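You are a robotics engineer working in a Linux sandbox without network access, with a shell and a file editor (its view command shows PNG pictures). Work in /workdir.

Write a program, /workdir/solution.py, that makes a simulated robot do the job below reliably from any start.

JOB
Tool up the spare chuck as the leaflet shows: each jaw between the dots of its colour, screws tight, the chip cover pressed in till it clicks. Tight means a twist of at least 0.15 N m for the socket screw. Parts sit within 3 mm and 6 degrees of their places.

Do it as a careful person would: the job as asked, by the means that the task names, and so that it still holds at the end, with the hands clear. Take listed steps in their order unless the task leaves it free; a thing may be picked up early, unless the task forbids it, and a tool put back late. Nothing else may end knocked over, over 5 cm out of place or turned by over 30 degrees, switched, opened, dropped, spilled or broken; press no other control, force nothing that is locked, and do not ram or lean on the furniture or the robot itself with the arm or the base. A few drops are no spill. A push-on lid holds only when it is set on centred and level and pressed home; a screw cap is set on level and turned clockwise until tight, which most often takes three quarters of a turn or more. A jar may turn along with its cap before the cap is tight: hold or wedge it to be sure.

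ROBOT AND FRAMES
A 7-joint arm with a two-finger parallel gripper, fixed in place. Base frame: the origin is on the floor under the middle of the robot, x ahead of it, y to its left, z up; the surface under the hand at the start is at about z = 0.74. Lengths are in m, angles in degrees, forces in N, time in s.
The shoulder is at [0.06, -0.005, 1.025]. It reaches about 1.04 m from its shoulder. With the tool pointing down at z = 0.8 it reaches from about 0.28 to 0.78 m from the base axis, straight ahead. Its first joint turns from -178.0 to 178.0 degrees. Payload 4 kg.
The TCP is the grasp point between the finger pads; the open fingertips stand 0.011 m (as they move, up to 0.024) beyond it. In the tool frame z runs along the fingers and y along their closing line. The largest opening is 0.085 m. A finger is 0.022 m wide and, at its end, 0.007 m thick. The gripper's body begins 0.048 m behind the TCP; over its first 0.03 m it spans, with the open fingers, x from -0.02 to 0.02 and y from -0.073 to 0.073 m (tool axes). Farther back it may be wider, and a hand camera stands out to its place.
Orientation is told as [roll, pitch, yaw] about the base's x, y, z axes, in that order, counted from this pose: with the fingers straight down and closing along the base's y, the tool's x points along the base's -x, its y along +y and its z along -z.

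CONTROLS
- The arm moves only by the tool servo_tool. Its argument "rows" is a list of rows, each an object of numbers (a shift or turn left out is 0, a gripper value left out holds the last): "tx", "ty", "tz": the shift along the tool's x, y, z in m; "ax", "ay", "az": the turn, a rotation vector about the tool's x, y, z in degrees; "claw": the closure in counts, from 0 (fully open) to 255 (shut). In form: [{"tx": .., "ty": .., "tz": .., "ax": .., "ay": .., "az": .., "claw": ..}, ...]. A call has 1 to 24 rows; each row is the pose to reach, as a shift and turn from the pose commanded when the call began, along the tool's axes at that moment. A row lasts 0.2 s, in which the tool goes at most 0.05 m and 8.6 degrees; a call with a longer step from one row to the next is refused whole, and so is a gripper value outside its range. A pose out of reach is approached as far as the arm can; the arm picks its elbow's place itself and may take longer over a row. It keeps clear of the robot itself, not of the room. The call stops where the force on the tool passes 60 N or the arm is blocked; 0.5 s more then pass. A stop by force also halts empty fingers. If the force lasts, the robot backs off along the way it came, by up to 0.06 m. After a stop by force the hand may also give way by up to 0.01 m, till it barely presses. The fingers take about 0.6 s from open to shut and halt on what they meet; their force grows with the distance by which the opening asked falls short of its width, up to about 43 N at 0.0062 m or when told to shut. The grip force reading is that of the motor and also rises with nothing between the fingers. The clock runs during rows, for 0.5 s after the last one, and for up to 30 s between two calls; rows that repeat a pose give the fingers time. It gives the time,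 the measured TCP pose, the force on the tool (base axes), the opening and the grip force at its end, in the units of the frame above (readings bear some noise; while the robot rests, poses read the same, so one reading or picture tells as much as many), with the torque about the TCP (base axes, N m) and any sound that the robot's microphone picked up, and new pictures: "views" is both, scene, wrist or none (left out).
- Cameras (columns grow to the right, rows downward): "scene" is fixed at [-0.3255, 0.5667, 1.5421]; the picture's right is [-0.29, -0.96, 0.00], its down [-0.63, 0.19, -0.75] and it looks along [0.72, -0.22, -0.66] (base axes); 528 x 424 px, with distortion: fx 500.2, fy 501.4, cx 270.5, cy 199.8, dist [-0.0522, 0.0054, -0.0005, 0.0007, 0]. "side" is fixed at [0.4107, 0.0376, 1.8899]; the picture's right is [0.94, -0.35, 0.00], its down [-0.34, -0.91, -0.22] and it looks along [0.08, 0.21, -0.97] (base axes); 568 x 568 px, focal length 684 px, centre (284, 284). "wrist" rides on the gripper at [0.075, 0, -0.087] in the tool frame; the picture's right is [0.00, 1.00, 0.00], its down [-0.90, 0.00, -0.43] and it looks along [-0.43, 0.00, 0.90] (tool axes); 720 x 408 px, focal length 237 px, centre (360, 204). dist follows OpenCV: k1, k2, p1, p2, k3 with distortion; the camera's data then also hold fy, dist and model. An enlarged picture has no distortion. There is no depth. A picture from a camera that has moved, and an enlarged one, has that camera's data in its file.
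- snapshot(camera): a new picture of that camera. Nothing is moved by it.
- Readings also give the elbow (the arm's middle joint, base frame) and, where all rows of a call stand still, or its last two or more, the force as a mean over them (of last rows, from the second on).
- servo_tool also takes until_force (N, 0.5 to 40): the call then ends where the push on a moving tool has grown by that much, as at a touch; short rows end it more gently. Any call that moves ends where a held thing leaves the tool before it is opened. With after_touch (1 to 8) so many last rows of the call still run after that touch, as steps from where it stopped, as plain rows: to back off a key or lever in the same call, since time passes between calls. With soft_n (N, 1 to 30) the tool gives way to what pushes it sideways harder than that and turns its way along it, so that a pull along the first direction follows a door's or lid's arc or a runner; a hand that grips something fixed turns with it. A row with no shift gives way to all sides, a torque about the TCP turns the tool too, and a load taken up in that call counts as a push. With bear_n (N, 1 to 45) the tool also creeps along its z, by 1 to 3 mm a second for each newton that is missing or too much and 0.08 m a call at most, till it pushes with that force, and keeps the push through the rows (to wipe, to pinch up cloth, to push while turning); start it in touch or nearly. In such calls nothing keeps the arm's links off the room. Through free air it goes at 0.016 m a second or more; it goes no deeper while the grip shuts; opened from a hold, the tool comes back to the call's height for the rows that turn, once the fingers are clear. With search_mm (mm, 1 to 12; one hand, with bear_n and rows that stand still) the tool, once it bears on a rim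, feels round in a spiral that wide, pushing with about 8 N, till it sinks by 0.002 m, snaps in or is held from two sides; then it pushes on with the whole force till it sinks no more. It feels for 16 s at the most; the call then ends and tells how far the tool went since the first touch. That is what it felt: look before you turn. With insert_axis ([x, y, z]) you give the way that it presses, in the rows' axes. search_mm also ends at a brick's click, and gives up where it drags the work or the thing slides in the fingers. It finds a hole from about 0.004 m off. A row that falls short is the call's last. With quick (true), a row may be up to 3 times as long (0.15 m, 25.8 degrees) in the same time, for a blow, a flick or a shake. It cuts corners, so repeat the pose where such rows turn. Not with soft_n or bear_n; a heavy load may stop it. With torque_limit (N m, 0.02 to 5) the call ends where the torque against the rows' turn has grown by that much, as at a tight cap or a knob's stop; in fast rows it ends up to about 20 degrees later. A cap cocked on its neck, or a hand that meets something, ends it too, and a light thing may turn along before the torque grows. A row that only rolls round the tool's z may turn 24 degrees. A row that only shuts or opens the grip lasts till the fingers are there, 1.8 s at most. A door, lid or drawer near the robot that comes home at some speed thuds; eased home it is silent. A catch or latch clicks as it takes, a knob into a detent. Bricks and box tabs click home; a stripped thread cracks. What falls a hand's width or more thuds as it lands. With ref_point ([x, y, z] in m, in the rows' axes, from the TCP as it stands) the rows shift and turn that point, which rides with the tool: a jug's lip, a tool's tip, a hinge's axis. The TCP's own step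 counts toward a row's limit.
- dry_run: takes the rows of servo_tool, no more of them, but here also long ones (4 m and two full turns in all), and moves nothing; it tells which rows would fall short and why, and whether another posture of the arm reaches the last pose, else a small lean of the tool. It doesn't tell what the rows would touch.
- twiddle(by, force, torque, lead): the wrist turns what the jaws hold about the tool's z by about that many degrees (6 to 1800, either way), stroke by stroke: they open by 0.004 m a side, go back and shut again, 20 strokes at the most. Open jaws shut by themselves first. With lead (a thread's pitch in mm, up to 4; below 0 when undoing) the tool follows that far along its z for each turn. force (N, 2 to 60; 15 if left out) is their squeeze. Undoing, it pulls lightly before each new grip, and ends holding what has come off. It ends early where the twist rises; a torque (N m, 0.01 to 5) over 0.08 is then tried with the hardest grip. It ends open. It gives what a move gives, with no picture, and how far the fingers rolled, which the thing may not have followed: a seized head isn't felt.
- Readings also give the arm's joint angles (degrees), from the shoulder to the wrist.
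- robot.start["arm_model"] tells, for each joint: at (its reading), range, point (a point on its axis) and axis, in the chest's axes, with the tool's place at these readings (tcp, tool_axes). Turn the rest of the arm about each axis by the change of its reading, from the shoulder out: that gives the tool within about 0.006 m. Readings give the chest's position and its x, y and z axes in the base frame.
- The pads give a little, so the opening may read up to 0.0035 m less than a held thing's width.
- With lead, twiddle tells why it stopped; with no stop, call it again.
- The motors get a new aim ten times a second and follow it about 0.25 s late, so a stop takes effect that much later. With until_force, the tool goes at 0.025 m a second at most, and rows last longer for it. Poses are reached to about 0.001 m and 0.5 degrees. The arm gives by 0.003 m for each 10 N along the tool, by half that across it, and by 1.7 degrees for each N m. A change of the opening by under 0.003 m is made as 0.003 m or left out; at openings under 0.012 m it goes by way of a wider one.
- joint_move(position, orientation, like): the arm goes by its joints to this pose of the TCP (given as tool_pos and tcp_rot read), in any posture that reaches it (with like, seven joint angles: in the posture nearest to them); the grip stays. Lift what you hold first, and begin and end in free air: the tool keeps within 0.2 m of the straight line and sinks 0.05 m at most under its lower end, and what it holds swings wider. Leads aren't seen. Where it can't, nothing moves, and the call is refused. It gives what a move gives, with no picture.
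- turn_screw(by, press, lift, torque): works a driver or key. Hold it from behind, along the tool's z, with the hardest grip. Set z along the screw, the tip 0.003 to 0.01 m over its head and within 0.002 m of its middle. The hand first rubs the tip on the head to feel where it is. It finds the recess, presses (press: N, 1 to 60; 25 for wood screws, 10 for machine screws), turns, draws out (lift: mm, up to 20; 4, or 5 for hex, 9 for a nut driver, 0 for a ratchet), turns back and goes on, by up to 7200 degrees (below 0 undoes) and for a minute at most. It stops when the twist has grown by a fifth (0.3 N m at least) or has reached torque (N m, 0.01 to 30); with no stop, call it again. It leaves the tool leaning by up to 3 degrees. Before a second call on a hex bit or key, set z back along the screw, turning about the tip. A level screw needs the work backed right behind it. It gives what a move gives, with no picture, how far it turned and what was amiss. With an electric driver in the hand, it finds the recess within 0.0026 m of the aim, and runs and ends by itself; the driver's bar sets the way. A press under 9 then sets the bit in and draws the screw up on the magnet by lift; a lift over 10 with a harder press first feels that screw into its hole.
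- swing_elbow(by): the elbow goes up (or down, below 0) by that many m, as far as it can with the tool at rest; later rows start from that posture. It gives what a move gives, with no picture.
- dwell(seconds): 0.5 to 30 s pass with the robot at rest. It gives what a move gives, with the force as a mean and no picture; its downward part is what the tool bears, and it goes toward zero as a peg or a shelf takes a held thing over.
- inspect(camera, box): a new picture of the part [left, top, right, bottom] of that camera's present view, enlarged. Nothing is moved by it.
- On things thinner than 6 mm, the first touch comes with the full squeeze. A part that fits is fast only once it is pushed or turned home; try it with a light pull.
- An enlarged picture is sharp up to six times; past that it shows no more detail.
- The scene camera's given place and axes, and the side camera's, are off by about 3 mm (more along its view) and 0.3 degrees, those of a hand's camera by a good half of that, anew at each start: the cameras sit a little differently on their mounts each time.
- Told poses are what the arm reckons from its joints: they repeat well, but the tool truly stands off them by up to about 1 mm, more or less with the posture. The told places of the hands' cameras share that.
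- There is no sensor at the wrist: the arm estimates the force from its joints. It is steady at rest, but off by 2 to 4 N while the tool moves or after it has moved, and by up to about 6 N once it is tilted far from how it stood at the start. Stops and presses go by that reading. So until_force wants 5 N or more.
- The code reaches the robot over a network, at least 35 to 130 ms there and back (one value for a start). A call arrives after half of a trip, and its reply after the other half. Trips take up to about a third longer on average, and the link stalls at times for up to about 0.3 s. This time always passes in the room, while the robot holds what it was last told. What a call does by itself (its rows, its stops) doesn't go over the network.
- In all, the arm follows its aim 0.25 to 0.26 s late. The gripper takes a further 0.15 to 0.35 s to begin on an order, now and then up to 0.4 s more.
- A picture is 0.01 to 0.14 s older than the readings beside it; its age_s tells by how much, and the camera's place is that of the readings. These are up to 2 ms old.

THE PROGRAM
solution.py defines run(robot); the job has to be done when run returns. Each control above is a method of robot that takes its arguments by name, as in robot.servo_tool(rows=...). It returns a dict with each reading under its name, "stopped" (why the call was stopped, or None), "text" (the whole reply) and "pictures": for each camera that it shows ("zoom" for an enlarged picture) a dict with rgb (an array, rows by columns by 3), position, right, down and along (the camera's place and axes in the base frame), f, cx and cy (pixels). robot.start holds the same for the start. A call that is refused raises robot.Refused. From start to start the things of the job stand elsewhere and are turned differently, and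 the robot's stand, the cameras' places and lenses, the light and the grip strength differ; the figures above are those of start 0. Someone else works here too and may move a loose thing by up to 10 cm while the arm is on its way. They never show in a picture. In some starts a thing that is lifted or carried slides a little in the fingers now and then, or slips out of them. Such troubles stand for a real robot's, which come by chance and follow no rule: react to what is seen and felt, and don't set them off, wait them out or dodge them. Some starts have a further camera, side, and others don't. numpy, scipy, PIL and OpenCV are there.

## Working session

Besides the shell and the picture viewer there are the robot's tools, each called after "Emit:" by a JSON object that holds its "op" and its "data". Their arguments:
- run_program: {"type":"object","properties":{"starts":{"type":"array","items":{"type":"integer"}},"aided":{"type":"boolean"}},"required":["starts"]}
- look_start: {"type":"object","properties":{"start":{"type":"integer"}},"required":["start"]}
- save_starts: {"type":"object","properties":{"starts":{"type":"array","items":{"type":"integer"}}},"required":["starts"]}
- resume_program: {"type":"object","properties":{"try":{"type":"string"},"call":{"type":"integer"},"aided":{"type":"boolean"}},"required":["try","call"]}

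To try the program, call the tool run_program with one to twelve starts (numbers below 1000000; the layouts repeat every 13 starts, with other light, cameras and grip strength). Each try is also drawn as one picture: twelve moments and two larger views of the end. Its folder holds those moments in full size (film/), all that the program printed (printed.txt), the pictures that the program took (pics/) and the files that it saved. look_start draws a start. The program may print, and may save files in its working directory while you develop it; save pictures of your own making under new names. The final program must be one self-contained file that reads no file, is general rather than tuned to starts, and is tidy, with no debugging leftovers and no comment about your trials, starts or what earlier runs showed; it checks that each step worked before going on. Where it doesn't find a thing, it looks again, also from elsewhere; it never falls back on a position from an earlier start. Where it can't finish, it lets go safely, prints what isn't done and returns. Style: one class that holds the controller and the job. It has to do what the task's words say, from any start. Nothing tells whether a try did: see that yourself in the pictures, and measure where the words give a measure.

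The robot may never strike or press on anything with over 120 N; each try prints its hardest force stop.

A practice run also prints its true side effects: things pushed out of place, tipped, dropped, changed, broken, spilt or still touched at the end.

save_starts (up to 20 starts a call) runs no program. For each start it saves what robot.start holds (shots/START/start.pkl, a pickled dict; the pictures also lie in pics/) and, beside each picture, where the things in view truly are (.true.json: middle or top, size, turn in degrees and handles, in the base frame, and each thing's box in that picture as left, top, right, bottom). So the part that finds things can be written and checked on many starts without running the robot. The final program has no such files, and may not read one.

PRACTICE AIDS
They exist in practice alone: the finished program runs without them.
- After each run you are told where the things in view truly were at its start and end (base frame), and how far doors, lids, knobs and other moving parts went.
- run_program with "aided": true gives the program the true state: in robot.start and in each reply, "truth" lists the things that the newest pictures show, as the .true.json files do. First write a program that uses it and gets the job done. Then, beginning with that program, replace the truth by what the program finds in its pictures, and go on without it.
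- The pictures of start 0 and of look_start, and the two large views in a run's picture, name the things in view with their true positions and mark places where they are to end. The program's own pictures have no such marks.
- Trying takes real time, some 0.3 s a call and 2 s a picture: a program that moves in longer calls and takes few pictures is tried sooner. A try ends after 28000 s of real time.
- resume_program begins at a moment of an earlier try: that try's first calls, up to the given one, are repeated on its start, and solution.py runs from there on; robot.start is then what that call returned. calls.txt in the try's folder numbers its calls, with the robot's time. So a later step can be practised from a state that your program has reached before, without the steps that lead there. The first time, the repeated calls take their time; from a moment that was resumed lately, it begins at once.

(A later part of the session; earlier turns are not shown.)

```bash
cd /workdir && cat src/g_job.py src/b_kinds.py
```

```text
    # ------------------------------------------------------------ checking and searching

    def fitted(self):
        return [step for step in self.steps if step.placed]

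    def stock(self, kind):
        return [part for part in self.loose if part.kind == kind]

    def miss(self, part, point):
        """Notes that a part has to be looked for round a point."""
        self.loose = [other for other in self.loose if other is not part]
        self.missing[part.kind] = point.copy()

    def shows(self, step, views):
        """Whether these pictures show a step's part in its seat."""
        blockers = [(CHUCK, self.chuck)] + [(other.form, other.at) for other in self.fitted() if other is not step]
        at, share = self.fit(views, step.form, step.at, (1.2, 1.2, 0, 0, 0, 1.5), blockers=blockers)
        return (share > 0.2 and norm(apply(at, step.form.middle) - middle(step)) < 0.002
                and self.colour_share(views, step, at, blockers) > 0.8)

    def sits(self, step):
        """Looks from above, if need be from several sides, whether a step's part is in its seat."""
        yaw = self.yaw()
        for turn in (0, 70, -70):
            self.view_from(middle(step), 0.1, yaw + turn, 0.01)
            if self.shows(step, [self.look(middle(step), 0.7 * step.form.radius + 0.018)]):
                return True
        return False

    def audit(self):
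        """Checks that all that was fitted still sits, and whether the part in hand has fallen into its seat."""
        views = self.circle_chuck()
        for step in self.steps:
            covered = step.form is KEY and any(jaw.form is JAW and jaw.station is step.station for jaw in self.fitted())
            if step.placed and not covered and not self.shows(step, views) and not self.sits(step):
                step.placed = step.done = False
                self.miss(step, middle(step))
        step = next((step for step in self.steps if not step.done), None)
        if step and not step.placed and step.form is not COVER and self.shows(step, views) and self.sits(step):
            step.placed = True
            self.missing.pop(step.kind, None)

    def lacking(self, kind):
        """How many parts of a kind are still needed beyond those whose place is known."""
        return sum(step.kind == kind and not step.placed for step in self.steps) - len(self.stock(kind))

    def comb(self, enough):
        """Sweeps the bench again, on one arc after another, until enough is found."""
        centre = heading(self.chuck[:3, 3] - self.shoulder)
        for radius in (0.5, 0.62, 0.43):
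            if not enough():
                self.review(self.sweep(centre + np.arange(-64, 65, 16) + 80 * (0.58 - radius), radius))

    def search(self, kind, point):
        """Looks for a part of this kind: round the point where it was last, on the chuck and all over the bench."""
        target = max(0, self.lacking(kind) - 1)
        looks = [self.circle_chuck]
        if point is not None:
            looks.insert(int(norm((point - self.chuck[:3, 3])[:2]) < 0.12), lambda: self.circle_point(point))
        for take in looks:
            views = take()
            self.review(views)
            if self.lacking(kind) > target:
                self.hunt(kind, views)
            if self.lacking(kind) <= target:
                return
        self.comb(lambda: self.lacking(kind) <= target)

    def hunt(self, kind, views):
        pass

    # ------------------------------------------------------------ the job

    def list_steps(self):
        """The parts to fit, in the leaflet's order; of three alike, the one with the farthest seat comes first."""
        stations = {colour: self.chuck @ pose(yaw=angle) for colour, angle in self.stations.items()}
        groups = [[("chip cover", "chip cover", self.chuck)]]
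        groups += [[(f"{word} ({colour})", f"{colour} jaw" if word == "jaw" else word, station)
                    for colour, station in stations.items()] for word in ("jaw key", "jaw", "screw", "stop post")]
        for group in groups:
            steps = [Record(name=name, kind=kind, form=KINDS[kind].form, station=station, placed=False, done=False,
                            at=station @ KINDS[kind].seat, strokes=0, failures=0) for name, kind, station in group]
            self.steps += sorted(steps, key=lambda step: -norm(step.at[:3, 3] - self.shoulder))

    def do(self, step):
        if not step.placed:
            step.at, step.strokes = step.station @ KINDS[step.kind].seat, 0
            self.fit_part(step)
        if step.form is SCREW:
            self.tighten(step)
        step.done = True

    def get_clear(self):
        """Frees the hand: lowers a held part onto what is under it, lets go and rises."""
        if self.held is not None:
            self.follow([shifted(self.tool, UP * (self.bench - self.tool[2, 3]))], 0.005, until_force=8)
            self.miss(self.held, self.tool[:3, 3])
            self.let_go()
        elif self.reply["grip_force"] > 10:
            self.set_fingers(self.reply["opening"] + 0.007)
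        self.follow([self.within_reach(shifted(self.tool, 0.03 * UP))], 0.015)

    def recover(self):
        """After a mishap: puts a held part back, gets the hand clear and checks the chuck if it was near."""
        near = self.steps and norm((self.tool - self.chuck)[:2, 3]) < 0.15
        if self.held is not None:
            try:
                self.follow([self.within_reach(shifted(self.tool, 0.03 * UP))], 0.012)
                self.check_hold()
                self.set_down(self.held.at)
            except RuntimeError as trouble:
                print(f"putting it back: {trouble}")
        self.get_clear()
        if near:
            self.audit()

    def work(self):
        """Does the steps in order, each again if it goes wrong, and checks the whole at the end."""
        start, check = (Record(name=name, failures=0) for name in ("finding the chuck", "the last check"))
        step, troubled, checked = start, False, False
        while step.failures < 9 and not checked:
            try:
                if troubled:
                    self.recover()
                    troubled = False
                step = next((step for step in self.steps if not step.done), check if self.steps else start)
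                if step is start:
                    self.survey()
                    self.list_steps()
                    self.comb(lambda: max(map(self.lacking, KINDS)) <= 0)
                elif step is check:
                    self.audit()
                    checked = all(step.done for step in self.steps)
                    check.failures += 3
                else:
                    self.do(step)
            except (RuntimeError, self.robot.Refused) as trouble:
                print(f"{step.name}: {trouble}")
                step.failures, troubled = step.failures + 1, True
        self.get_clear()
        undone = [step.name for step in self.steps if not step.done] if self.steps else [start.name]
        print("Not done: " + ", ".join(undone) if undone else "The chuck is tooled up.")


def run(robot):
    ChuckSetter(robot).work()

# A kind of part: its shape and colour; the turns (roll, pitch) in which it can rest, the usual one first;
# the turns that leave it the same; its seat at a station of the chuck; how far it slides in and how much of
# that it may drop (mm); and its grips. A grip is the axis pinched (None: any across z), the width, two corners
# of the face that the pads meet, and how far the fingertips may pass the nearest point of that face (mm).
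ANY_YAW = [(0, 0, yaw) for yaw in range(0, 360, 15)]
JAW_TRAITS = dict(
    form=JAW, rests=((0, 0), (90, 0), (-90, 0), (0, 90), (180, 0), (180, 31)), same=[(0, 0, 0)],
    seat=pose((0.066, 0, 0.01)), stroke=9, drop=0,
    grips=((1, 30, (-28, 0, 2), (-16, 0, 36), (25, 18, 12)), (0, 24, (-28, -5, 19), (-28, 5, 36), (14, 10)),
           (0, 54, (-13, -5, 0), (-13, 5, 18), (13, 9)), (1, 30, (-20, 0, 0), (12, 0, 18), (15, 10)),
           (2, 18, (-14, -15, 9), (10, 15, 9), (16, 10))))
KINDS = {
    "chip cover": Record(
        form=COVER, colour="dark", rests=((0, 0), (180, 0), (0, 125)), same=ANY_YAW,
        seat=pose((0, 0, -0.008)), stroke=8, drop=0,
        grips=((None, 16, (0, 0, 16), (0, 0, 29), (13, 9)), (None, 42, (0, 0, 7.5), (0, 0, 10), (10, 7)))),
    "jaw key": Record(
        form=KEY, colour="grey", rests=((0, 0), (90, 0), (0, 90)), same=list(product((0, 180), (0,), (0, 180))),
        seat=pose((0.04, 0, 0.003)), stroke=7, drop=0,
        grips=((1, 20, (-5, 0, 1), (5, 0, 15), (6.5, 5, 9)), (0, 12, (0, -9, 1), (0, 9, 15), (6.5, 5, 9)),
               (2, 16, (-5, -9, 8), (5, 9, 8), (8, 6)))),
    "red jaw": Record(colour="red", **JAW_TRAITS),
    "blue jaw": Record(colour="blue", **JAW_TRAITS),
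    "yellow jaw": Record(colour="yellow", **JAW_TRAITS),
    "screw": Record(
        form=SCREW, colour="dark", rests=((0, 83), (180, 0)), same=ANY_YAW,
        seat=pose((0.066, 0, 0.0095)), stroke=18.5, drop=9,
        grips=((None, 14, (0, 0, 25), (0, 0, 33), (10, 7)), (2, 33, (-2, -2, 16.5), (2, 2, 16.5), (8, 6)),
               (None, 7.4, (0, 0, 2), (0, 0, 12), (12, 8)))),
    "stop post": Record(
        form=POST, colour="yellow", rests=((0, 0), (0, 90), (180, 0)), same=ANY_YAW,
        seat=pose((0.03, 0.052, -0.012)), stroke=12, drop=3,
        grips=((None, 16, (0, 0, 26), (0, 0, 50), (22, 16, 11)), (2, 51, (-3, -3, 25.5), (3, 3, 25.5), (9, 7)),
               (None, 16, (0, 0, 13), (0, 0, 30), (14, 9)))),
}
TILTS = (0, 7, -7, 14, -14, 22, -22, 32, -32, 42, -42, 52, -52, 62, -62)
EASY = 140  # a grasp that costs more is taken only if there is no easy detour
TIGHT = 0.15  # N m
SWING, HEAD_ROOM = 26, 0.019  # a stroke on a screw goes this far to each side, and back at this opening
WOOD = np.array([0.28, -0.38, 4.75])  # the bench's colour: log of red / green, of blue / green and of green


# ---------------------------------------------------------------- the hand

FULL_OPENING = 0.0851
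PAD = 0.011  # half the width of a finger
TOOL_DOWN = pose(pitch=180)
CAMERA_MOUNT = pose((0.075, 0, -0.087), pitch=-25.5) @ pose(yaw=90)
CAMERA_FOCAL, CAMERA_SIZE = 237.0, np.array([720, 408])


def fingertip(opening):
    """How far the fingertips stand beyond the TCP at this opening."""
    return 0.011 + 0.93 * (np.sqrt(0.057 ** 2 - (opening / 2 - 0.005) ** 2) - 0.043)


def claw(opening):
    return int(np.clip(round(255 * (1 - opening / FULL_OPENING)), 0, 255))


def hand_boxes(opening, tip=None):
    """The hand as boxes (low corner, high corner) in the tool frame; the first six are the fingers."""
    y, z = opening / 2 / MM, (tip or fingertip(opening)) / MM
    finger = [((-11, y, z - 38), (11, y + 7, z)), ((-11, y + 7, z - 45), (11, y + 14, z - 7)),
              ((-19, y, z - 60), (19, y + 33, z - 37))]
    mirrored = [((lo[0], -hi[1], lo[2]), (hi[0], -lo[1], hi[2])) for lo, hi in finger]
    body = [((-20, -73, -110), (20, 73, z - 60)), ((-54, -42, -127), (40, 42, -78)),
            ((0, -46, -175), (98, 46, -80)), ((-48, -48, -380), (48, 48, -120))]
    return np.array(finger + mirrored + body) * MM


def box_corners(boxes):
    picks = np.indices((2, 2, 2)).reshape(3, -1).T
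    return boxes[:, picks, np.arange(3)]


def finger_shape(opening):
    """The fingers, as far as needed to tell what they hide."""
    boxes = hand_boxes(opening)[:6]
    planes = [np.vstack([np.c_[-np.eye(3), lo], np.c_[np.eye(3), -hi]]) for lo, hi in boxes]
    return Record(planes=planes, corners=list(box_corners(boxes)), middle=np.zeros(3), radius=0.1)


class ChuckSetter:
    """Drives the arm and does the job. A step that goes wrong raises RuntimeError and is tried again."""

    def __init__(self, robot):
        self.robot = robot
        self.reply = self.tool = None
        self.read(robot.start)
        model = robot.start["arm_model"]
        shoulder, elbow, wrist = np.array(model["point"])[[1, 3, 5]]
        self.shoulder = shoulder @ np.array(robot.start["chest axes"]) + robot.start["chest position"]
        self.links = norm(elbow - shoulder), norm(wrist - elbow), norm(model["tcp"] - wrist)
        self.mount = CAMERA_MOUNT
        self.wood = WOOD
        self.bench = BENCH
        self.chuck = self.stations = None
        self.fixtures, self.spots, self.steps, self.loose = [], [], [], []
        self.bare_views = []  # pictures of the chuck with nothing on it
        self.held = None
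        self.missing = {}  # for a kind of part, the point where one was last
        self.failed = []  # tool poses from which a pick did not work
```

```bash
cd /workdir && cat src/a_geometry.py src/c_vision.py
```

```text
"""Tools up the spare chuck: chip cover, jaw keys, top jaws, screws and stop posts.

Things are found with the wrist camera, by colour and by fitting the edges of their shapes.
Poses are 4 x 4 matrices in metres; shapes are written down in millimetres; angles are degrees.
"""
from itertools import permutations, product
from types import SimpleNamespace as Record

import cv2
import numpy as np
from numpy.linalg import inv, norm
from scipy.spatial import ConvexHull
from scipy.spatial.transform import Rotation

MM = 0.001
BENCH = 0.74
UP = np.array([0.0, 0.0, 1.0])


# ---------------------------------------------------------------- poses

def pose(at=(0, 0, 0), roll=0, pitch=0, yaw=0):
    matrix = np.eye(4)
    matrix[:3, :3] = Rotation.from_euler("xyz", (roll, pitch, yaw), degrees=True).as_matrix()
    matrix[:3, 3] = at
    return matrix


def twisted(shift, turn):
    """The pose of a shift and a rotation vector."""
    matrix = np.eye(4)
    matrix[:3, :3] = Rotation.from_rotvec(turn, degrees=True).as_matrix()
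    matrix[:3, 3] = shift
    return matrix


def turn_of(matrix):
    return Rotation.from_matrix(matrix[:3, :3]).as_rotvec(degrees=True)


def shifted(matrix, shift):
    moved = matrix.copy()
    moved[:3, 3] += shift
    return moved


def apply(matrix, points):
    return np.asarray(points) @ matrix[:3, :3].T + matrix[:3, 3]


def heading(vector):
    return np.degrees(np.arctan2(vector[1], vector[0]))


def along(angle):
    return np.array([np.cos(np.radians(angle)), np.sin(np.radians(angle)), 0.0])


def wrapped(angle):
    return (angle + 180) % 360 - 180


def lean(matrix):
    """The angle between a frame's z axis and the vertical."""
    return np.degrees(np.arccos(min(1.0, abs(matrix[2, 2]))))


# ---------------------------------------------------------------- shapes

def circle(radius, x=0, y=0, sides=24):
    angles = np.arange(sides) * 2 * np.pi / sides
    return np.c_[np.cos(angles), np.sin(angles)] * radius / np.cos(np.pi / sides) ** 0.7 + (x, y)


def oblong(x0, x1, half):
    return np.array([(x0, -half), (x1, -half), (x1, half), (x0, half)], float)


def ring(outline, z):
    return np.c_[outline, np.full(len(outline), z)]


def prism(outline, z0, z1, chamfer=0):
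    """The corners of an upright prism over a convex, anticlockwise outline."""
    sides = np.roll(outline, -1, 0) - outline
    after = sides[:, ::-1] * (-1, 1) / norm(sides, axis=1)[:, None]
    before = np.roll(after, 1, 0)
    inner = outline + chamfer * (before + after) / (1 + (before * after).sum(1))[:, None]
    return np.vstack([ring(inner, z0), ring(outline, z0 + chamfer),
                      ring(outline, z1 - chamfer), ring(inner, z1)])


def shape(solids, marks=(), spacing=2.0):
    """A union of convex solids with flat marks on upward faces: its planes and points along its edges."""
    hulls = [ConvexHull(solid * MM) for solid in solids]
    planes = [np.unique(hull.equations.round(7), axis=0) for hull in hulls]
    edges = [(a * MM, b * MM, UP, UP, -1) for mark in marks for a, b in zip(mark, np.roll(mark, 1, 0))]
    for index, hull in enumerate(hulls):
        for face, (corners, neighbours) in enumerate(zip(hull.simplices, hull.neighbors)):
            for opposite, other in enumerate(neighbours):
                left, right = hull.equations[[face, other], :3]
                if other > face and left @ right < 0.9999:
                    edges.append((*hull.points[np.delete(corners, opposite)], left, right, index))
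    rows = []
    for a, b, left, right, index in edges:
        length = norm(b - a)
        count = max(1, round(length / (spacing * MM)))
        if length > 0.7 * MM and (length > 1.5 * MM or left @ right < 0.9 or index < 0):
            rows += [np.r_[a + (b - a) * (k + 0.5) / count, (b - a) / length, left, right, index]
                     for k in range(count)]
    rows = np.array(rows)
    for index, faces in enumerate(planes):
        height = rows[:, :3] @ faces[:, :3].T + faces[:, 3]
        buried = (height.max(1) < 1e-5) & ((height > -1e-5).sum(1) < 2)
        rows = rows[~(buried & (rows[:, 12] >= 0) & (rows[:, 12] != index))]
    corners = [hull.points[hull.vertices] for hull in hulls]
    every = np.vstack(corners)
    centre = (every.min(0) + every.max(0)) / 2
    return Record(points=rows[:, :3], tangents=rows[:, 3:6], left=rows[:, 6:9], right=rows[:, 9:12],
                  crease=((rows[:, 6:9] * rows[:, 9:12]).sum(1) < 0.9) | (rows[:, 12] < 0),
                  planes=planes, corners=corners, every=every, middle=centre,
                  radius=norm(every - centre, axis=1).max())


def distance(form, points):
    """How far points (in the shape's frame) lie outside a shape; below zero inside it."""
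    return np.min([(points @ faces[:, :3].T + faces[:, 3]).max(1) for faces in form.planes], axis=0)


def free_way(form, eyes, points, margin=0.0):
    """The share of each line from eye to point that lies before the shape, grown by the margin (in its frame)."""
    share = np.ones(len(points))
    for faces in form.planes:
        start = eyes @ faces[:, :3].T + faces[:, 3] - margin
        rate = (points - eyes) @ faces[:, :3].T
        when = -start / np.where(np.abs(rate) < 1e-12, 1e-12, rate)
        enter, leave = np.where(rate < 0, when, 0).max(1), np.where(rate >= 0, when, 1).min(1)
        share = np.where(enter < np.minimum(leave, share), enter, share)
    return share


def upper_side(form, at):
    """Points spread over what is seen of a placed shape from straight above, short of its rim."""
    corners = apply(at, form.every)
    (x0, y0, low), (x1, y1, high) = corners.min(0), corners.max(0) + (0, 0, MM)
    tops = np.array(list(product(np.linspace(x0, x1, 18), np.linspace(y0, y1, 18), [high])))
    fall = (low - high) * UP
    share = free_way(form, apply(inv(at), tops), apply(inv(at), tops + fall), -0.8 * MM)
    return (tops + share[:, None] * fall)[share < 1] + 0.8 * MM * UP


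def resting(form, roll=0, pitch=0):
    """The pose of a shape that rests, so turned, on the plane z = 0 with its middle over the origin."""
    turned = pose(roll=roll, pitch=pitch)
    x, y, _ = apply(turned, form.middle)
    return shifted(turned, (-x, -y, -apply(turned, form.every)[:, 2].min()))


def middle(part):
    return apply(part.at, part.form.middle)


def clash(part, other):
    """Whether two supposed parts stand in each other's way, so that only one can be real."""
    apart = norm(middle(part) - middle(other))
    if apart < 0.012 + 0.014 * (part.form is KEY and other.form is POST):
        return True
    return apart < 0.07 and distance(other.form, apply(inv(other.at) @ part.at, part.form.points)).min() < -2 * MM


def chuck_shape():
    solids = [prism(circle(100, sides=48), -70, -58), prism(circle(79.5, sides=48), -60, 0, 1)]
    marks = [ring(circle(18.9), 0)]
    for angle in (0, 120, 240):
        station = pose(yaw=angle)
        solids.append(apply(station, prism(oblong(24, 81.8, 15), -8, 10)))
        marks += [apply(station, mark) for mark in (
            ring(oblong(32.9, 47.1, 11), 10), ring(circle(4.7, 66, 0, 12), 10),
            ring(circle(6.5, 64, 25, 16), 0), ring(circle(6.5, 64, -25, 16), 0),
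            ring(circle(5.7, *60 * along(60)[:2], 16), 0))]
    return shape(solids, marks, spacing=4)


def jaw_shape():
    def outline(back):
        return np.array([(-40, -5), (-35, -15), (back, -15), (back, 15), (-35, 15), (-40, 5)])
    return shape([prism(outline(14), 0, 18, 0.7), prism(outline(-16), 0, 36, 0.7)], [ring(circle(5.1, sides=16), 18)])


HOLDER_HOLES = [(x, y) for x in (-52, 0, 52) for y in (-30, 30)]
CHUCK = chuck_shape()
HOLDER = shape([prism(oblong(-75, 75, 52), 0, 20)], [ring(circle(5.3, x, y, 10), 20) for x, y in HOLDER_HOLES], 5)
HEX_KEY = shape([prism(oblong(-45, 45, 40), 0, 40), prism(circle(3.5, sides=6), 40, 102),
                 prism(circle(38, sides=12), 102, 120)], spacing=5)  # with room for the handle at any turn
LEAFLET = shape([np.array([(x, y, z) for x in (-210, 210) for y, z in ((0, 0), (134, 265), (193, 0))], float)],
                spacing=10)
COVER = shape([prism(circle(18, sides=32), 0, 8), prism(circle(21, sides=32), 7.2, 10.5, 0.8),
               prism(circle(8), 8, 30, 1.4)])
KEY = shape([prism(oblong(-6, 6, 10), 0, 16, 0.95)], spacing=1.5)
JAW = jaw_shape()
SCREW = shape([prism(circle(3.7, sides=16), 0, 27, 1.2), prism(circle(6.5), 25, 33, 0.4)],
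              [ring(circle(3.6, sides=12), 33)])
POST = shape([prism(circle(5), 0, 14, 0.8), prism(circle(8), 12, 51, 1)])

    # ------------------------------------------------------------ pictures

    def develop(self, picture, tool, opening):
        """A picture with the hand's pose, prepared for finding edges and colours."""
        rgb = picture["rgb"].astype(np.float32)
        red, green, blue = cv2.split(np.log(cv2.GaussianBlur(rgb, (0, 0), 0.8) + 6))
        tone = np.dstack([red - green, blue - green, green])
        sample = tone[::4, ::4]
        woody = (np.abs(sample[..., :2] - self.wood[:2]) < (0.08, 0.11)).all(2)
        wood = np.median(sample[woody], axis=0) if woody.mean() > 0.2 else self.wood
        if self.chuck is None:
            self.wood = wood
        u, v, light = cv2.split((tone - wood).astype(np.float32))
        neutral = (v > 0.2) & (v < 0.5) & (u < -0.08)
        colours = {
            "red": (u > 0.3) & (u + v > 0.28),
            "orange": (u > 0.27) & (u + v < 0.28),
            "blue": (v > 0.5) & (u < -0.3),
            "yellow": ((v < -0.24) & (u < 0.27)) | ((u + 0.5 * v < -0.15) & (v < 0.24) & (light > 0.2)),
            "dark": (neutral & (light < -0.1)) | ((light < -1.0) & (np.abs(v - 0.2) < 0.35) & (u < 0.25)),
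            "grey": neutral & (light > -0.25),
            "wood": (np.abs(u + 0.4 * v) < 0.08) & (np.abs(v) < 0.19) & (light > -0.9),
            "paper": (v > 0.12) & (u < -0.1) & (light > 0.2),
        }
        return Record(tool=tool, fingers=(finger_shape(opening), tool), colours=colours, focal=picture["f"],
                      centre=np.array([picture["cx"], picture["cy"]]) - 0.5, size=np.array(rgb.shape[1::-1]),
                      soft=cv2.GaussianBlur(np.sqrt(rgb), (0, 0), 0.9))

    def eye(self, view):
        return (view.tool @ self.mount)[:3, 3]

    def project(self, view, points):
        local = apply(inv(view.tool @ self.mount), points)
        return local[..., :2] / np.maximum(local[..., 2:], 0.01) * view.focal + view.centre

    def locate(self, view, pixel, height):
        """The point at this height that a pixel shows."""
        camera = view.tool @ self.mount
        ray = camera[:3, :3] @ np.r_[(pixel - view.centre) / view.focal, 1]
        return camera[:3, 3] + ray * (height - camera[2, 3]) / min(ray[2], -0.05)

    def in_sight(self, view, points, blockers=()):
        """Which points lie in the picture, with neither a finger nor one of the blockers in front."""
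        pixels = self.project(view, points)
        seen = ((pixels > 3) & (pixels < view.size - 4)).all(1)
        eye = self.eye(view)
        for form, at in (view.fingers, *blockers):
            back = inv(at)
            seen[seen] = free_way(form, apply(back, eye), apply(back, points[seen]), 0.7 * MM) == 1
        return seen

    def silhouette(self, view, things, grow=0):
        """The mask of the pixels that some placed shapes cover."""
        mask = np.zeros(view.size[::-1], np.uint8)
        for form, at in things:
            for corners in form.corners:
                pixels = self.project(view, apply(at, corners)).clip(-9000, 9000)
                hull = cv2.convexHull(pixels.round().astype(np.int32))
                cv2.fillConvexPoly(mask, hull, 1)
                if grow:
                    cv2.polylines(mask, [hull], True, 1, 2 * grow)
        return mask > 0

    def colour_share(self, views, part, at, blockers):
        """How much of the upper side of a part, so placed, these pictures show in its colour."""
        points, hits = upper_side(part.form, at), [np.zeros(0)]
        for view in views:
            columns, rows = self.project(view, points[self.in_sight(view, points, blockers)]).round().astype(int).T
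            hits.append(view.colours[KINDS[part.kind].colour][rows, columns])
        hits = np.concatenate(hits)
        return hits.mean() if len(hits) else 0.0

    # ------------------------------------------------------------ fitting shapes to edges

    def outline(self, view, form, at, blockers=()):
        """Points on the visible edges of a placed shape, and the edges' directions."""
        eye = apply(inv(at), self.eye(view))
        sight = eye - form.points
        left, right = (sight * form.left).sum(1) > 0, (sight * form.right).sum(1) > 0
        keep = (left != right) | (left & form.crease)
        keep[keep] = free_way(form, eye, form.points[keep], -0.15 * MM) == 1
        keep[keep] = self.in_sight(view, apply(at, form.points[keep]), blockers)
        return apply(at, form.points[keep]), form.tangents[keep] @ at[:3, :3].T

    def probe(self, view, form, at, axes, blockers):
        """Edge pixels, their normals, and how they move with the shape (6) and the camera mount (6)."""
        points, tangents = self.outline(view, form, at, blockers)
        pixels = self.project(view, points)
        runs = self.project(view, points + 1e-4 * tangents) - pixels
        normals = runs[:, ::-1] * (1, -1) / np.maximum(norm(runs, axis=1), 1e-9)[:, None]
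        slope = np.stack([((self.project(view, points + 1e-5 * axis) - pixels) * normals).sum(1) / 1e-5
                          for axis in np.eye(3)], 1)
        columns = []
        for frame, sign in ((axes, 1), (view.tool @ self.mount, -1)):
            moment = np.radians(np.cross(points - frame[:3, 3], slope))
            columns += [sign * slope @ frame[:3, :3], sign * moment @ frame[:3, :3]]
        return pixels, normals, np.hstack(columns)

    @staticmethod
    def contrast(view, pixels, normals, offsets):
        """The picture's contrast across each edge, at these offsets along its normal."""
        step = offsets[1] - offsets[0]
        offsets = np.r_[offsets[0] - step, offsets, offsets[-1] + step]
        line = pixels[:, None] + offsets[:, None] * normals[:, None]
        side = normals[:, None, ::-1] * (1.2, -1.2)
        values = sum(cv2.remap(view.soft, (line + k * side).astype(np.float32), None, cv2.INTER_LINEAR,
                               borderMode=cv2.BORDER_REPLICATE) for k in (-1, 0, 1)) / 3
        return norm(values[:, 2:] - values[:, :-2], axis=2)

    def fit(self, views, form, guess, slack, axes=None, blockers=(), calibrate=False):
        """Moves a shape until its edges lie on those of the pictures.

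        slack tells how unsure the guess is, along (mm) and about (degrees) the axes, which are upright
        and through the shape's middle unless given. Returns the pose and the share of its edges found.
        """
        axes = pose(apply(guess, form.middle)) if axes is None else axes
        mount_slack = (2, 2, 2, 0.3, 0.3, 0.3) if calibrate else (0,) * 6
< truncated lines 322-335 >
...opes, offsets, strength, scale, state)
            else:
                change, share = self.adjust(slopes, offsets, strength, state)
                state += change
            move = state * sigma
            at = axes @ twisted(move[:3], move[3:6]) @ inv(axes) @ guess
            self.mount = mount @ twisted(move[6:9], move[9:])
        return at, share

    @staticmethod
    def vote(slopes, offsets, strength, scale, state):
        """Of many trial moves, the one that brings the most edge points onto contrast."""
        some = slice(None, None, 1 + len(slopes) // 300)
        merit = cv2.GaussianBlur((strength / (strength + 0.6))[some], (9, 1), 1.5)
        merit = np.pad(merit, ((0, 0), (1, 1)), constant_values=np.median(merit))
        trials = np.random.default_rng(0).normal(size=(1200, 12)) * np.linspace(0, 1.3 * scale, 1200)[:, None] ** 0.5
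        trials *= (scale / 1.3) ** 0.5 * slopes.any(0)
        index = np.rint((slopes[some] @ trials.T - offsets[0]) / (offsets[1] - offsets[0])).astype(int)
        score = np.take_along_axis(merit, index.clip(-1, len(offsets)) + 1, 1).mean(0)
        return trials[np.argmax(score - 0.003 * ((trials + state) ** 2).sum(1))]

    @staticmethod
    def adjust(slopes, offsets, strength, state):
        """The least-squares move onto the nearest contrast peaks, and the share of points that fit it."""
        rows = np.arange(len(slopes))
        peak = np.argmax((strength * np.exp(-0.5 * (offsets / offsets[-1]) ** 2))[:, 1:-1], 1) + 1
        before, top, after = (strength[rows, peak + k] for k in (-1, 0, 1))
        found = (top > 0.1) & (top >= before) & (top >= after)
        error = offsets[peak] + 0.25 * ((before - after) / np.minimum(before - 2 * top + after, -1e-6)).clip(-1, 1)
        change = np.zeros(12)
        for _ in range(4):
            weight = found * top / (top + 0.2) / (1 + ((error - slopes @ change) / (0.3 * offsets[-1])) ** 2)
            weighted = slopes.T * weight * 0.3
            change = np.linalg.solve(weighted @ slopes + np.eye(12), weighted @ error - state)
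        return change, np.mean(found & (np.abs(error - slopes @ change) < 1))

    # ------------------------------------------------------------ finding the fixed things

    @staticmethod
    def blobs(mask):
        """Area, centre and box (left, top, width, height) of each patch in a mask."""
        _, _, stats, centres = cv2.connectedComponentsWithStats(mask.astype(np.uint8), connectivity=4)
        return [(stat[4], centre, stat[:4]) for stat, centre in zip(stats[1:], centres[1:]) if stat[4] >= 12]

    def dot_pairs(self, view):
        """For each pair of like dots: its colour, and the chuck's centre and station angle that it suggests."""
        pairs = []
        for colour in ("red", "blue", "yellow"):
            dots = []
            for area, pixel, _ in self.blobs(view.colours[colour]):
                dot = self.locate(view, pixel, self.bench + 0.07)
                if 0.005 < np.sqrt(area) * norm(dot - self.eye(view)) / view.focal < 0.018:
                    dots.append(dot)
            for first, second in permutations(dots, 2):
                if abs(norm(second - first) - 0.05) < 0.004:
                    angle = heading(second - first) - 90
                    pairs.append((colour, (first + second) / 2 - 0.064 * along(angle), angle))
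        return pairs

    def spot_chuck(self, views):
        """The chuck's pose and the angle of each colour's station on it, or None."""
        pairs = [pair for view in views for pair in self.dot_pairs(view)]
        for _, centre, angle in pairs:
            stations = {colour: 120 * round(wrapped(turn - angle) / 120) for colour, other, turn in pairs
                        if norm(other - centre) < 0.015 and abs(wrapped(3 * (turn - angle))) < 25}
            if len(set(stations.values())) == 3:
                at, share = self.fit(views, CHUCK, pose(centre, yaw=angle), (4, 4, 0, 0, 0, 3))
                if share > 0.15:
                    return at, stations
        return None

    def chart(self, views, colour, height):
        """Outlines of the patches of the plane at this height that most pictures show in this colour."""
        steps = np.arange(-0.55, 0.55, 0.003)
        cells = np.dstack([*np.meshgrid(steps, steps), np.zeros((len(steps),) * 2)]) + (*self.chuck[:2, 3], height)
        total, seen = np.zeros((2, *cells.shape[:2]))
        for view in views:
            layer = view.colours[colour].astype(np.uint8)
            layer[self.silhouette(view, [(CHUCK, self.chuck)], 3)] = 0
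            layer[self.silhouette(view, [view.fingers], 3) | view.colours["orange"]] = 2
            value = cv2.remap(layer, self.project(view, cells).astype(np.float32), None, cv2.INTER_NEAREST,
                              borderValue=2)
            total += value == 1
            seen += value < 2
        mask = cv2.morphologyEx((total > 0.6 * seen).astype(np.uint8), cv2.MORPH_OPEN, np.ones((2, 2)))
        contours = cv2.findContours(mask, cv2.RETR_EXTERNAL, cv2.CHAIN_APPROX_NONE)[0]
        return [cells[line[:, 0, 1], line[:, 0, 0], :2].astype(np.float32) for line in contours if len(line) > 50]

    def best_fit(self, views, form, guesses, slack):
        """The best fit from several guesses, as a list that is empty if there is no fair one."""
        fits = [self.fit(views, form, guess, slack, blockers=[(CHUCK, self.chuck)]) for guess in guesses]
        return [(form, at) for at, share in sorted(fits, key=lambda fit: -fit[1])[:1] if share > 0.1]

    def find_fixtures(self, views):
        """The parts holder, the hex key in its holder and the leaflet, as placed shapes."""
        fixtures = []
        for form, height, size in ((HOLDER, 0.02, (0.104, 0.15)), (HEX_KEY, 0.04, (0.08, 0.09))):
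            guesses = []
            for patch in self.chart(views, "blue", self.bench + height):
                centre, sides, angle = cv2.minAreaRect(patch)
                if np.abs(np.sort(sides) - size).max() < 0.03:
                    guesses += [pose((*centre, self.bench), yaw=angle + turn) for turn in (0, 90)]
            fixtures += self.best_fit(views, form, guesses, (5, 5, 0, 0, 0, 4))
        patches = [patch for patch in self.chart(views, "paper", self.bench) if norm(np.ptp(patch, axis=0)) > 0.1]
        guesses = []
        if patches:
            hull = cv2.convexHull(np.vstack(patches))
            hull = cv2.approxPolyDP(hull, 0.008, True)[:, 0].astype(float)
            for first, second in zip(hull, np.roll(hull, 1, 0)):
                yaw = heading(second - first) + 180
                if norm(second - first) > 0.15 and apply(inv(pose((*first, 0), yaw=yaw)), self.chuck[:3, 3])[1] < 0:
                    guesses += [pose((*end, self.bench), yaw=yaw) @ pose((side * 0.21, 0, 0))
                                for end, side in ((first, -1), (second, 1))]
        return fixtures + self.best_fit(views, LEAFLET, guesses, (8, 4, 0, 0, 0, 2))

    def find_spots(self, views):
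        """Points on the open bench, within easy reach, where a part may be set down."""
        disc = np.vstack([ring(circle(radius, sides=12), 0) for radius in (15, 30, 50)]) * MM
        spots, centre = [], heading(self.chuck[:3, 3] - self.shoulder)
        for radius, turn in product((0.42, 0.47, 0.52, 0.57, 0.62), range(-60, 61, 5)):
            spot = np.r_[self.shoulder[:2], self.bench] + radius * along(centre + turn)
            bare = np.zeros(len(disc), bool)
            for view in views:
                seen = self.in_sight(view, spot + disc)
                columns, rows = self.project(view, spot + disc[seen]).round().astype(int).T
                bare[seen] |= view.colours["wood"][rows, columns]
            if bare.all():
                spots.append(spot)
        return spots

    # ------------------------------------------------------------ finding the parts

    def placings(self, view, kind, signed, box, floor, rest):
        """Where in the box a part so resting covers a mask best: one placing, and one turned well away from it."""
        form, half = KINDS[kind].form, 22
        rested = resting(form, *rest)
        pixel = box[:2] + (box[2:] - 1) / 2
        height = floor + apply(rested, form.middle)[2]
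        spot = self.locate(view, pixel, height)
        reach = np.ptp(self.project(view, spot + form.radius * np.vstack([np.eye(3), -np.eye(3)])), axis=0).max() / 2
        scale = min(1.5, 16 / reach)
        size = (box[2:] * scale / 2).astype(int) + half + 4
        patch = cv2.warpAffine(signed, np.c_[np.eye(2) * scale, size - pixel * scale], tuple(2 * size + 1))
        solids = [apply(rested, corners) for corners in form.corners]
        if form is KEY:  # its sides mirror the bench: only the upper face is grey
            solids = [corners[corners[:, 2] > corners[:, 2].max() - MM] for corners in solids]
        results = []
        for yaw in range(0, 1 if KINDS[kind].same is ANY_YAW and lean(rested) < 1 else 180 if form is KEY else 360, 15):
            at = pose((*spot[:2], floor), yaw=yaw)
            inside = np.zeros((2 * half + 1,) * 2, np.uint8)
            for corners in solids:
                pixels = (self.project(view, apply(at, corners)) - pixel) * scale + half
                cv2.fillConvexPoly(inside, cv2.convexHull(np.rint(pixels * 16).astype(np.int32)), 1, shift=4)
            rim = cv2.dilate(inside, np.ones((5, 5))) - inside
            kernel = (inside / max(1, inside.sum()) - rim / max(1, rim.sum())).astype(np.float32) / 2
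            _, match, _, corner = cv2.minMaxLoc(cv2.matchTemplate(patch, kernel, cv2.TM_CCORR))
            results.append((match, yaw, at, pixel + (np.array(corner) + half - size) / scale))
        results.sort(key=lambda result: -result[0])
        others = [result for result in results if abs(wrapped(result[1] - results[0][1])) > 60]
        return [Record(kind=kind, form=form, match=match, usual=rest in KINDS[kind].rests[:1], astray=False,
                       at=shifted(at @ rested, self.locate(view, centre, height) - spot))
                for match, _, at, centre in results[:1] + others[:1]]

    def holder_holes(self):
        """The bottoms of the parts holder's holes."""
        return [apply(at, (x * MM, y * MM, 0.006)) for form, at in self.fixtures if form is HOLDER
                for x, y in HOLDER_HOLES]

    def holder_hole(self, point, within):
        return next((hole for hole in self.holder_holes() if norm((hole - point)[:2]) < within), None)

    def explain(self, view, colour, signed, box, blockers):
        """The part that explains a patch of colour best, or None."""
        spot = self.locate(view, box[:2] + box[2:] / 2, self.bench + 0.03)
        hole = self.holder_hole(spot, 0.014)
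        raised = any(form is HOLDER and distance(form, apply(inv(at), [spot - 0.02 * UP]))[0] < 0
                     for form, at in self.fixtures)
        options = [option for kind, traits in KINDS.items() if traits.colour == colour for rest in traits.rests
                   for option in self.placings(view, kind, signed, box, self.bench + 0.02 * raised, rest)]
        if colour == "dark" and hole is not None:
            options = [option for option in options if option.usual]
            for option in self.placings(view, "screw", signed, box, hole[2], (0, 0)):
                option.at, option.match = pose(hole), option.match + 0.2
                options.append(option)
        options.sort(key=lambda option: -option.match - 0.1 * option.usual)
        parts = [option for option in options[:5] if option.match > max(0.5, options[0].match - 0.15)
                 and self.confirm(view, option, blockers)]
        return max(parts, key=lambda part: part.score, default=None)

    def confirm(self, view, part, blockers):
        """Fits a supposed part to the picture's edges and scores it; false if it cannot be there."""
        points = apply(part.at, part.form.points[::4])
        depth = min(distance(form, apply(inv(at), points)).min() for form, at in blockers)
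        if depth < -0.005 and self.holder_hole(part.at[:3, 3], 0.001) is None:
            return False
        if self.in_sight(view, points, blockers).mean() < 0.45:
            return False
        part.at, part.share = self.fit([view], part.form, part.at, (1.5, 1.5, 0, 0, 0, 5), blockers=blockers)
        part.score = part.match + part.share + 0.12 * part.usual
        return part.share > 0.2 and part.score > 1.0

    def detect(self, view):
        """All loose parts that a picture shows."""
        blockers = self.obstacles(loose=False)
        covered = self.silhouette(view, [view.fingers, *(thing for thing in blockers if thing[0] is not HOLDER)], 2)
        holder = self.silhouette(view, [thing for thing in blockers if thing[0] is HOLDER], 3)
        drab = ((view.colours["dark"] | view.colours["grey"]) & ~covered).astype(np.uint8)
        _, labels, stats, centres = cv2.connectedComponentsWithStats(drab, connectivity=4)
        floor = np.array([self.patch_width(view, stat[4], centre) > 0.07 for stat, centre in zip(stats, centres)])
        floor = cv2.dilate(floor[labels] * drab, np.ones((5, 5))) > 0
        ground = view.colours["wood"] | (view.colours["blue"] & holder)
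        parts = []
        for colour in ("red", "blue", "yellow", "dark", "grey"):
            mask = view.colours[colour]
            masked = mask & (covered | floor | (holder & (colour == "blue")))
            if colour == "grey":
                masked |= mask & self.silhouette(view, [(part.form, part.at) for part in parts], 2)
            tried = set()
            while True:
                signed = np.where(mask, ~masked, -1.0 * ground).astype(np.float32)
                boxes = [box for area, pixel, box in self.blobs(mask & ~masked)
                         if 0.007 < self.patch_width(view, area, pixel) < 0.08 and tuple(box) not in tried]
                tried |= {tuple(box) for box in boxes}
                fresh = [part for box in boxes if (part := self.explain(view, colour, signed, box, blockers))]
                if not fresh:
                    break
                masked |= self.silhouette(view, [(part.form, part.at) for part in fresh], 3) & mask
                parts += fresh
        return [part for part in parts if norm(part.at[:2, 3] - self.shoulder[:2]) < 1.0]

    def patch_width(self, view, area, pixel):
        """The side of the square, on the bench, that covers as many pixels."""
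        spot = self.locate(view, pixel, self.bench + 0.015)
        return np.sqrt(area) * apply(inv(view.tool @ self.mount), spot)[2] / view.focal

    def obstacles(self, loose=True, but=None):
        """The placed shapes on the bench."""
        parts = self.fitted() + (self.loose if loose else [])
        fixed = [] if self.chuck is None else [(CHUCK, self.chuck), *self.fixtures]
        return fixed + [(part.form, part.at) for part in parts if part is not but]
```

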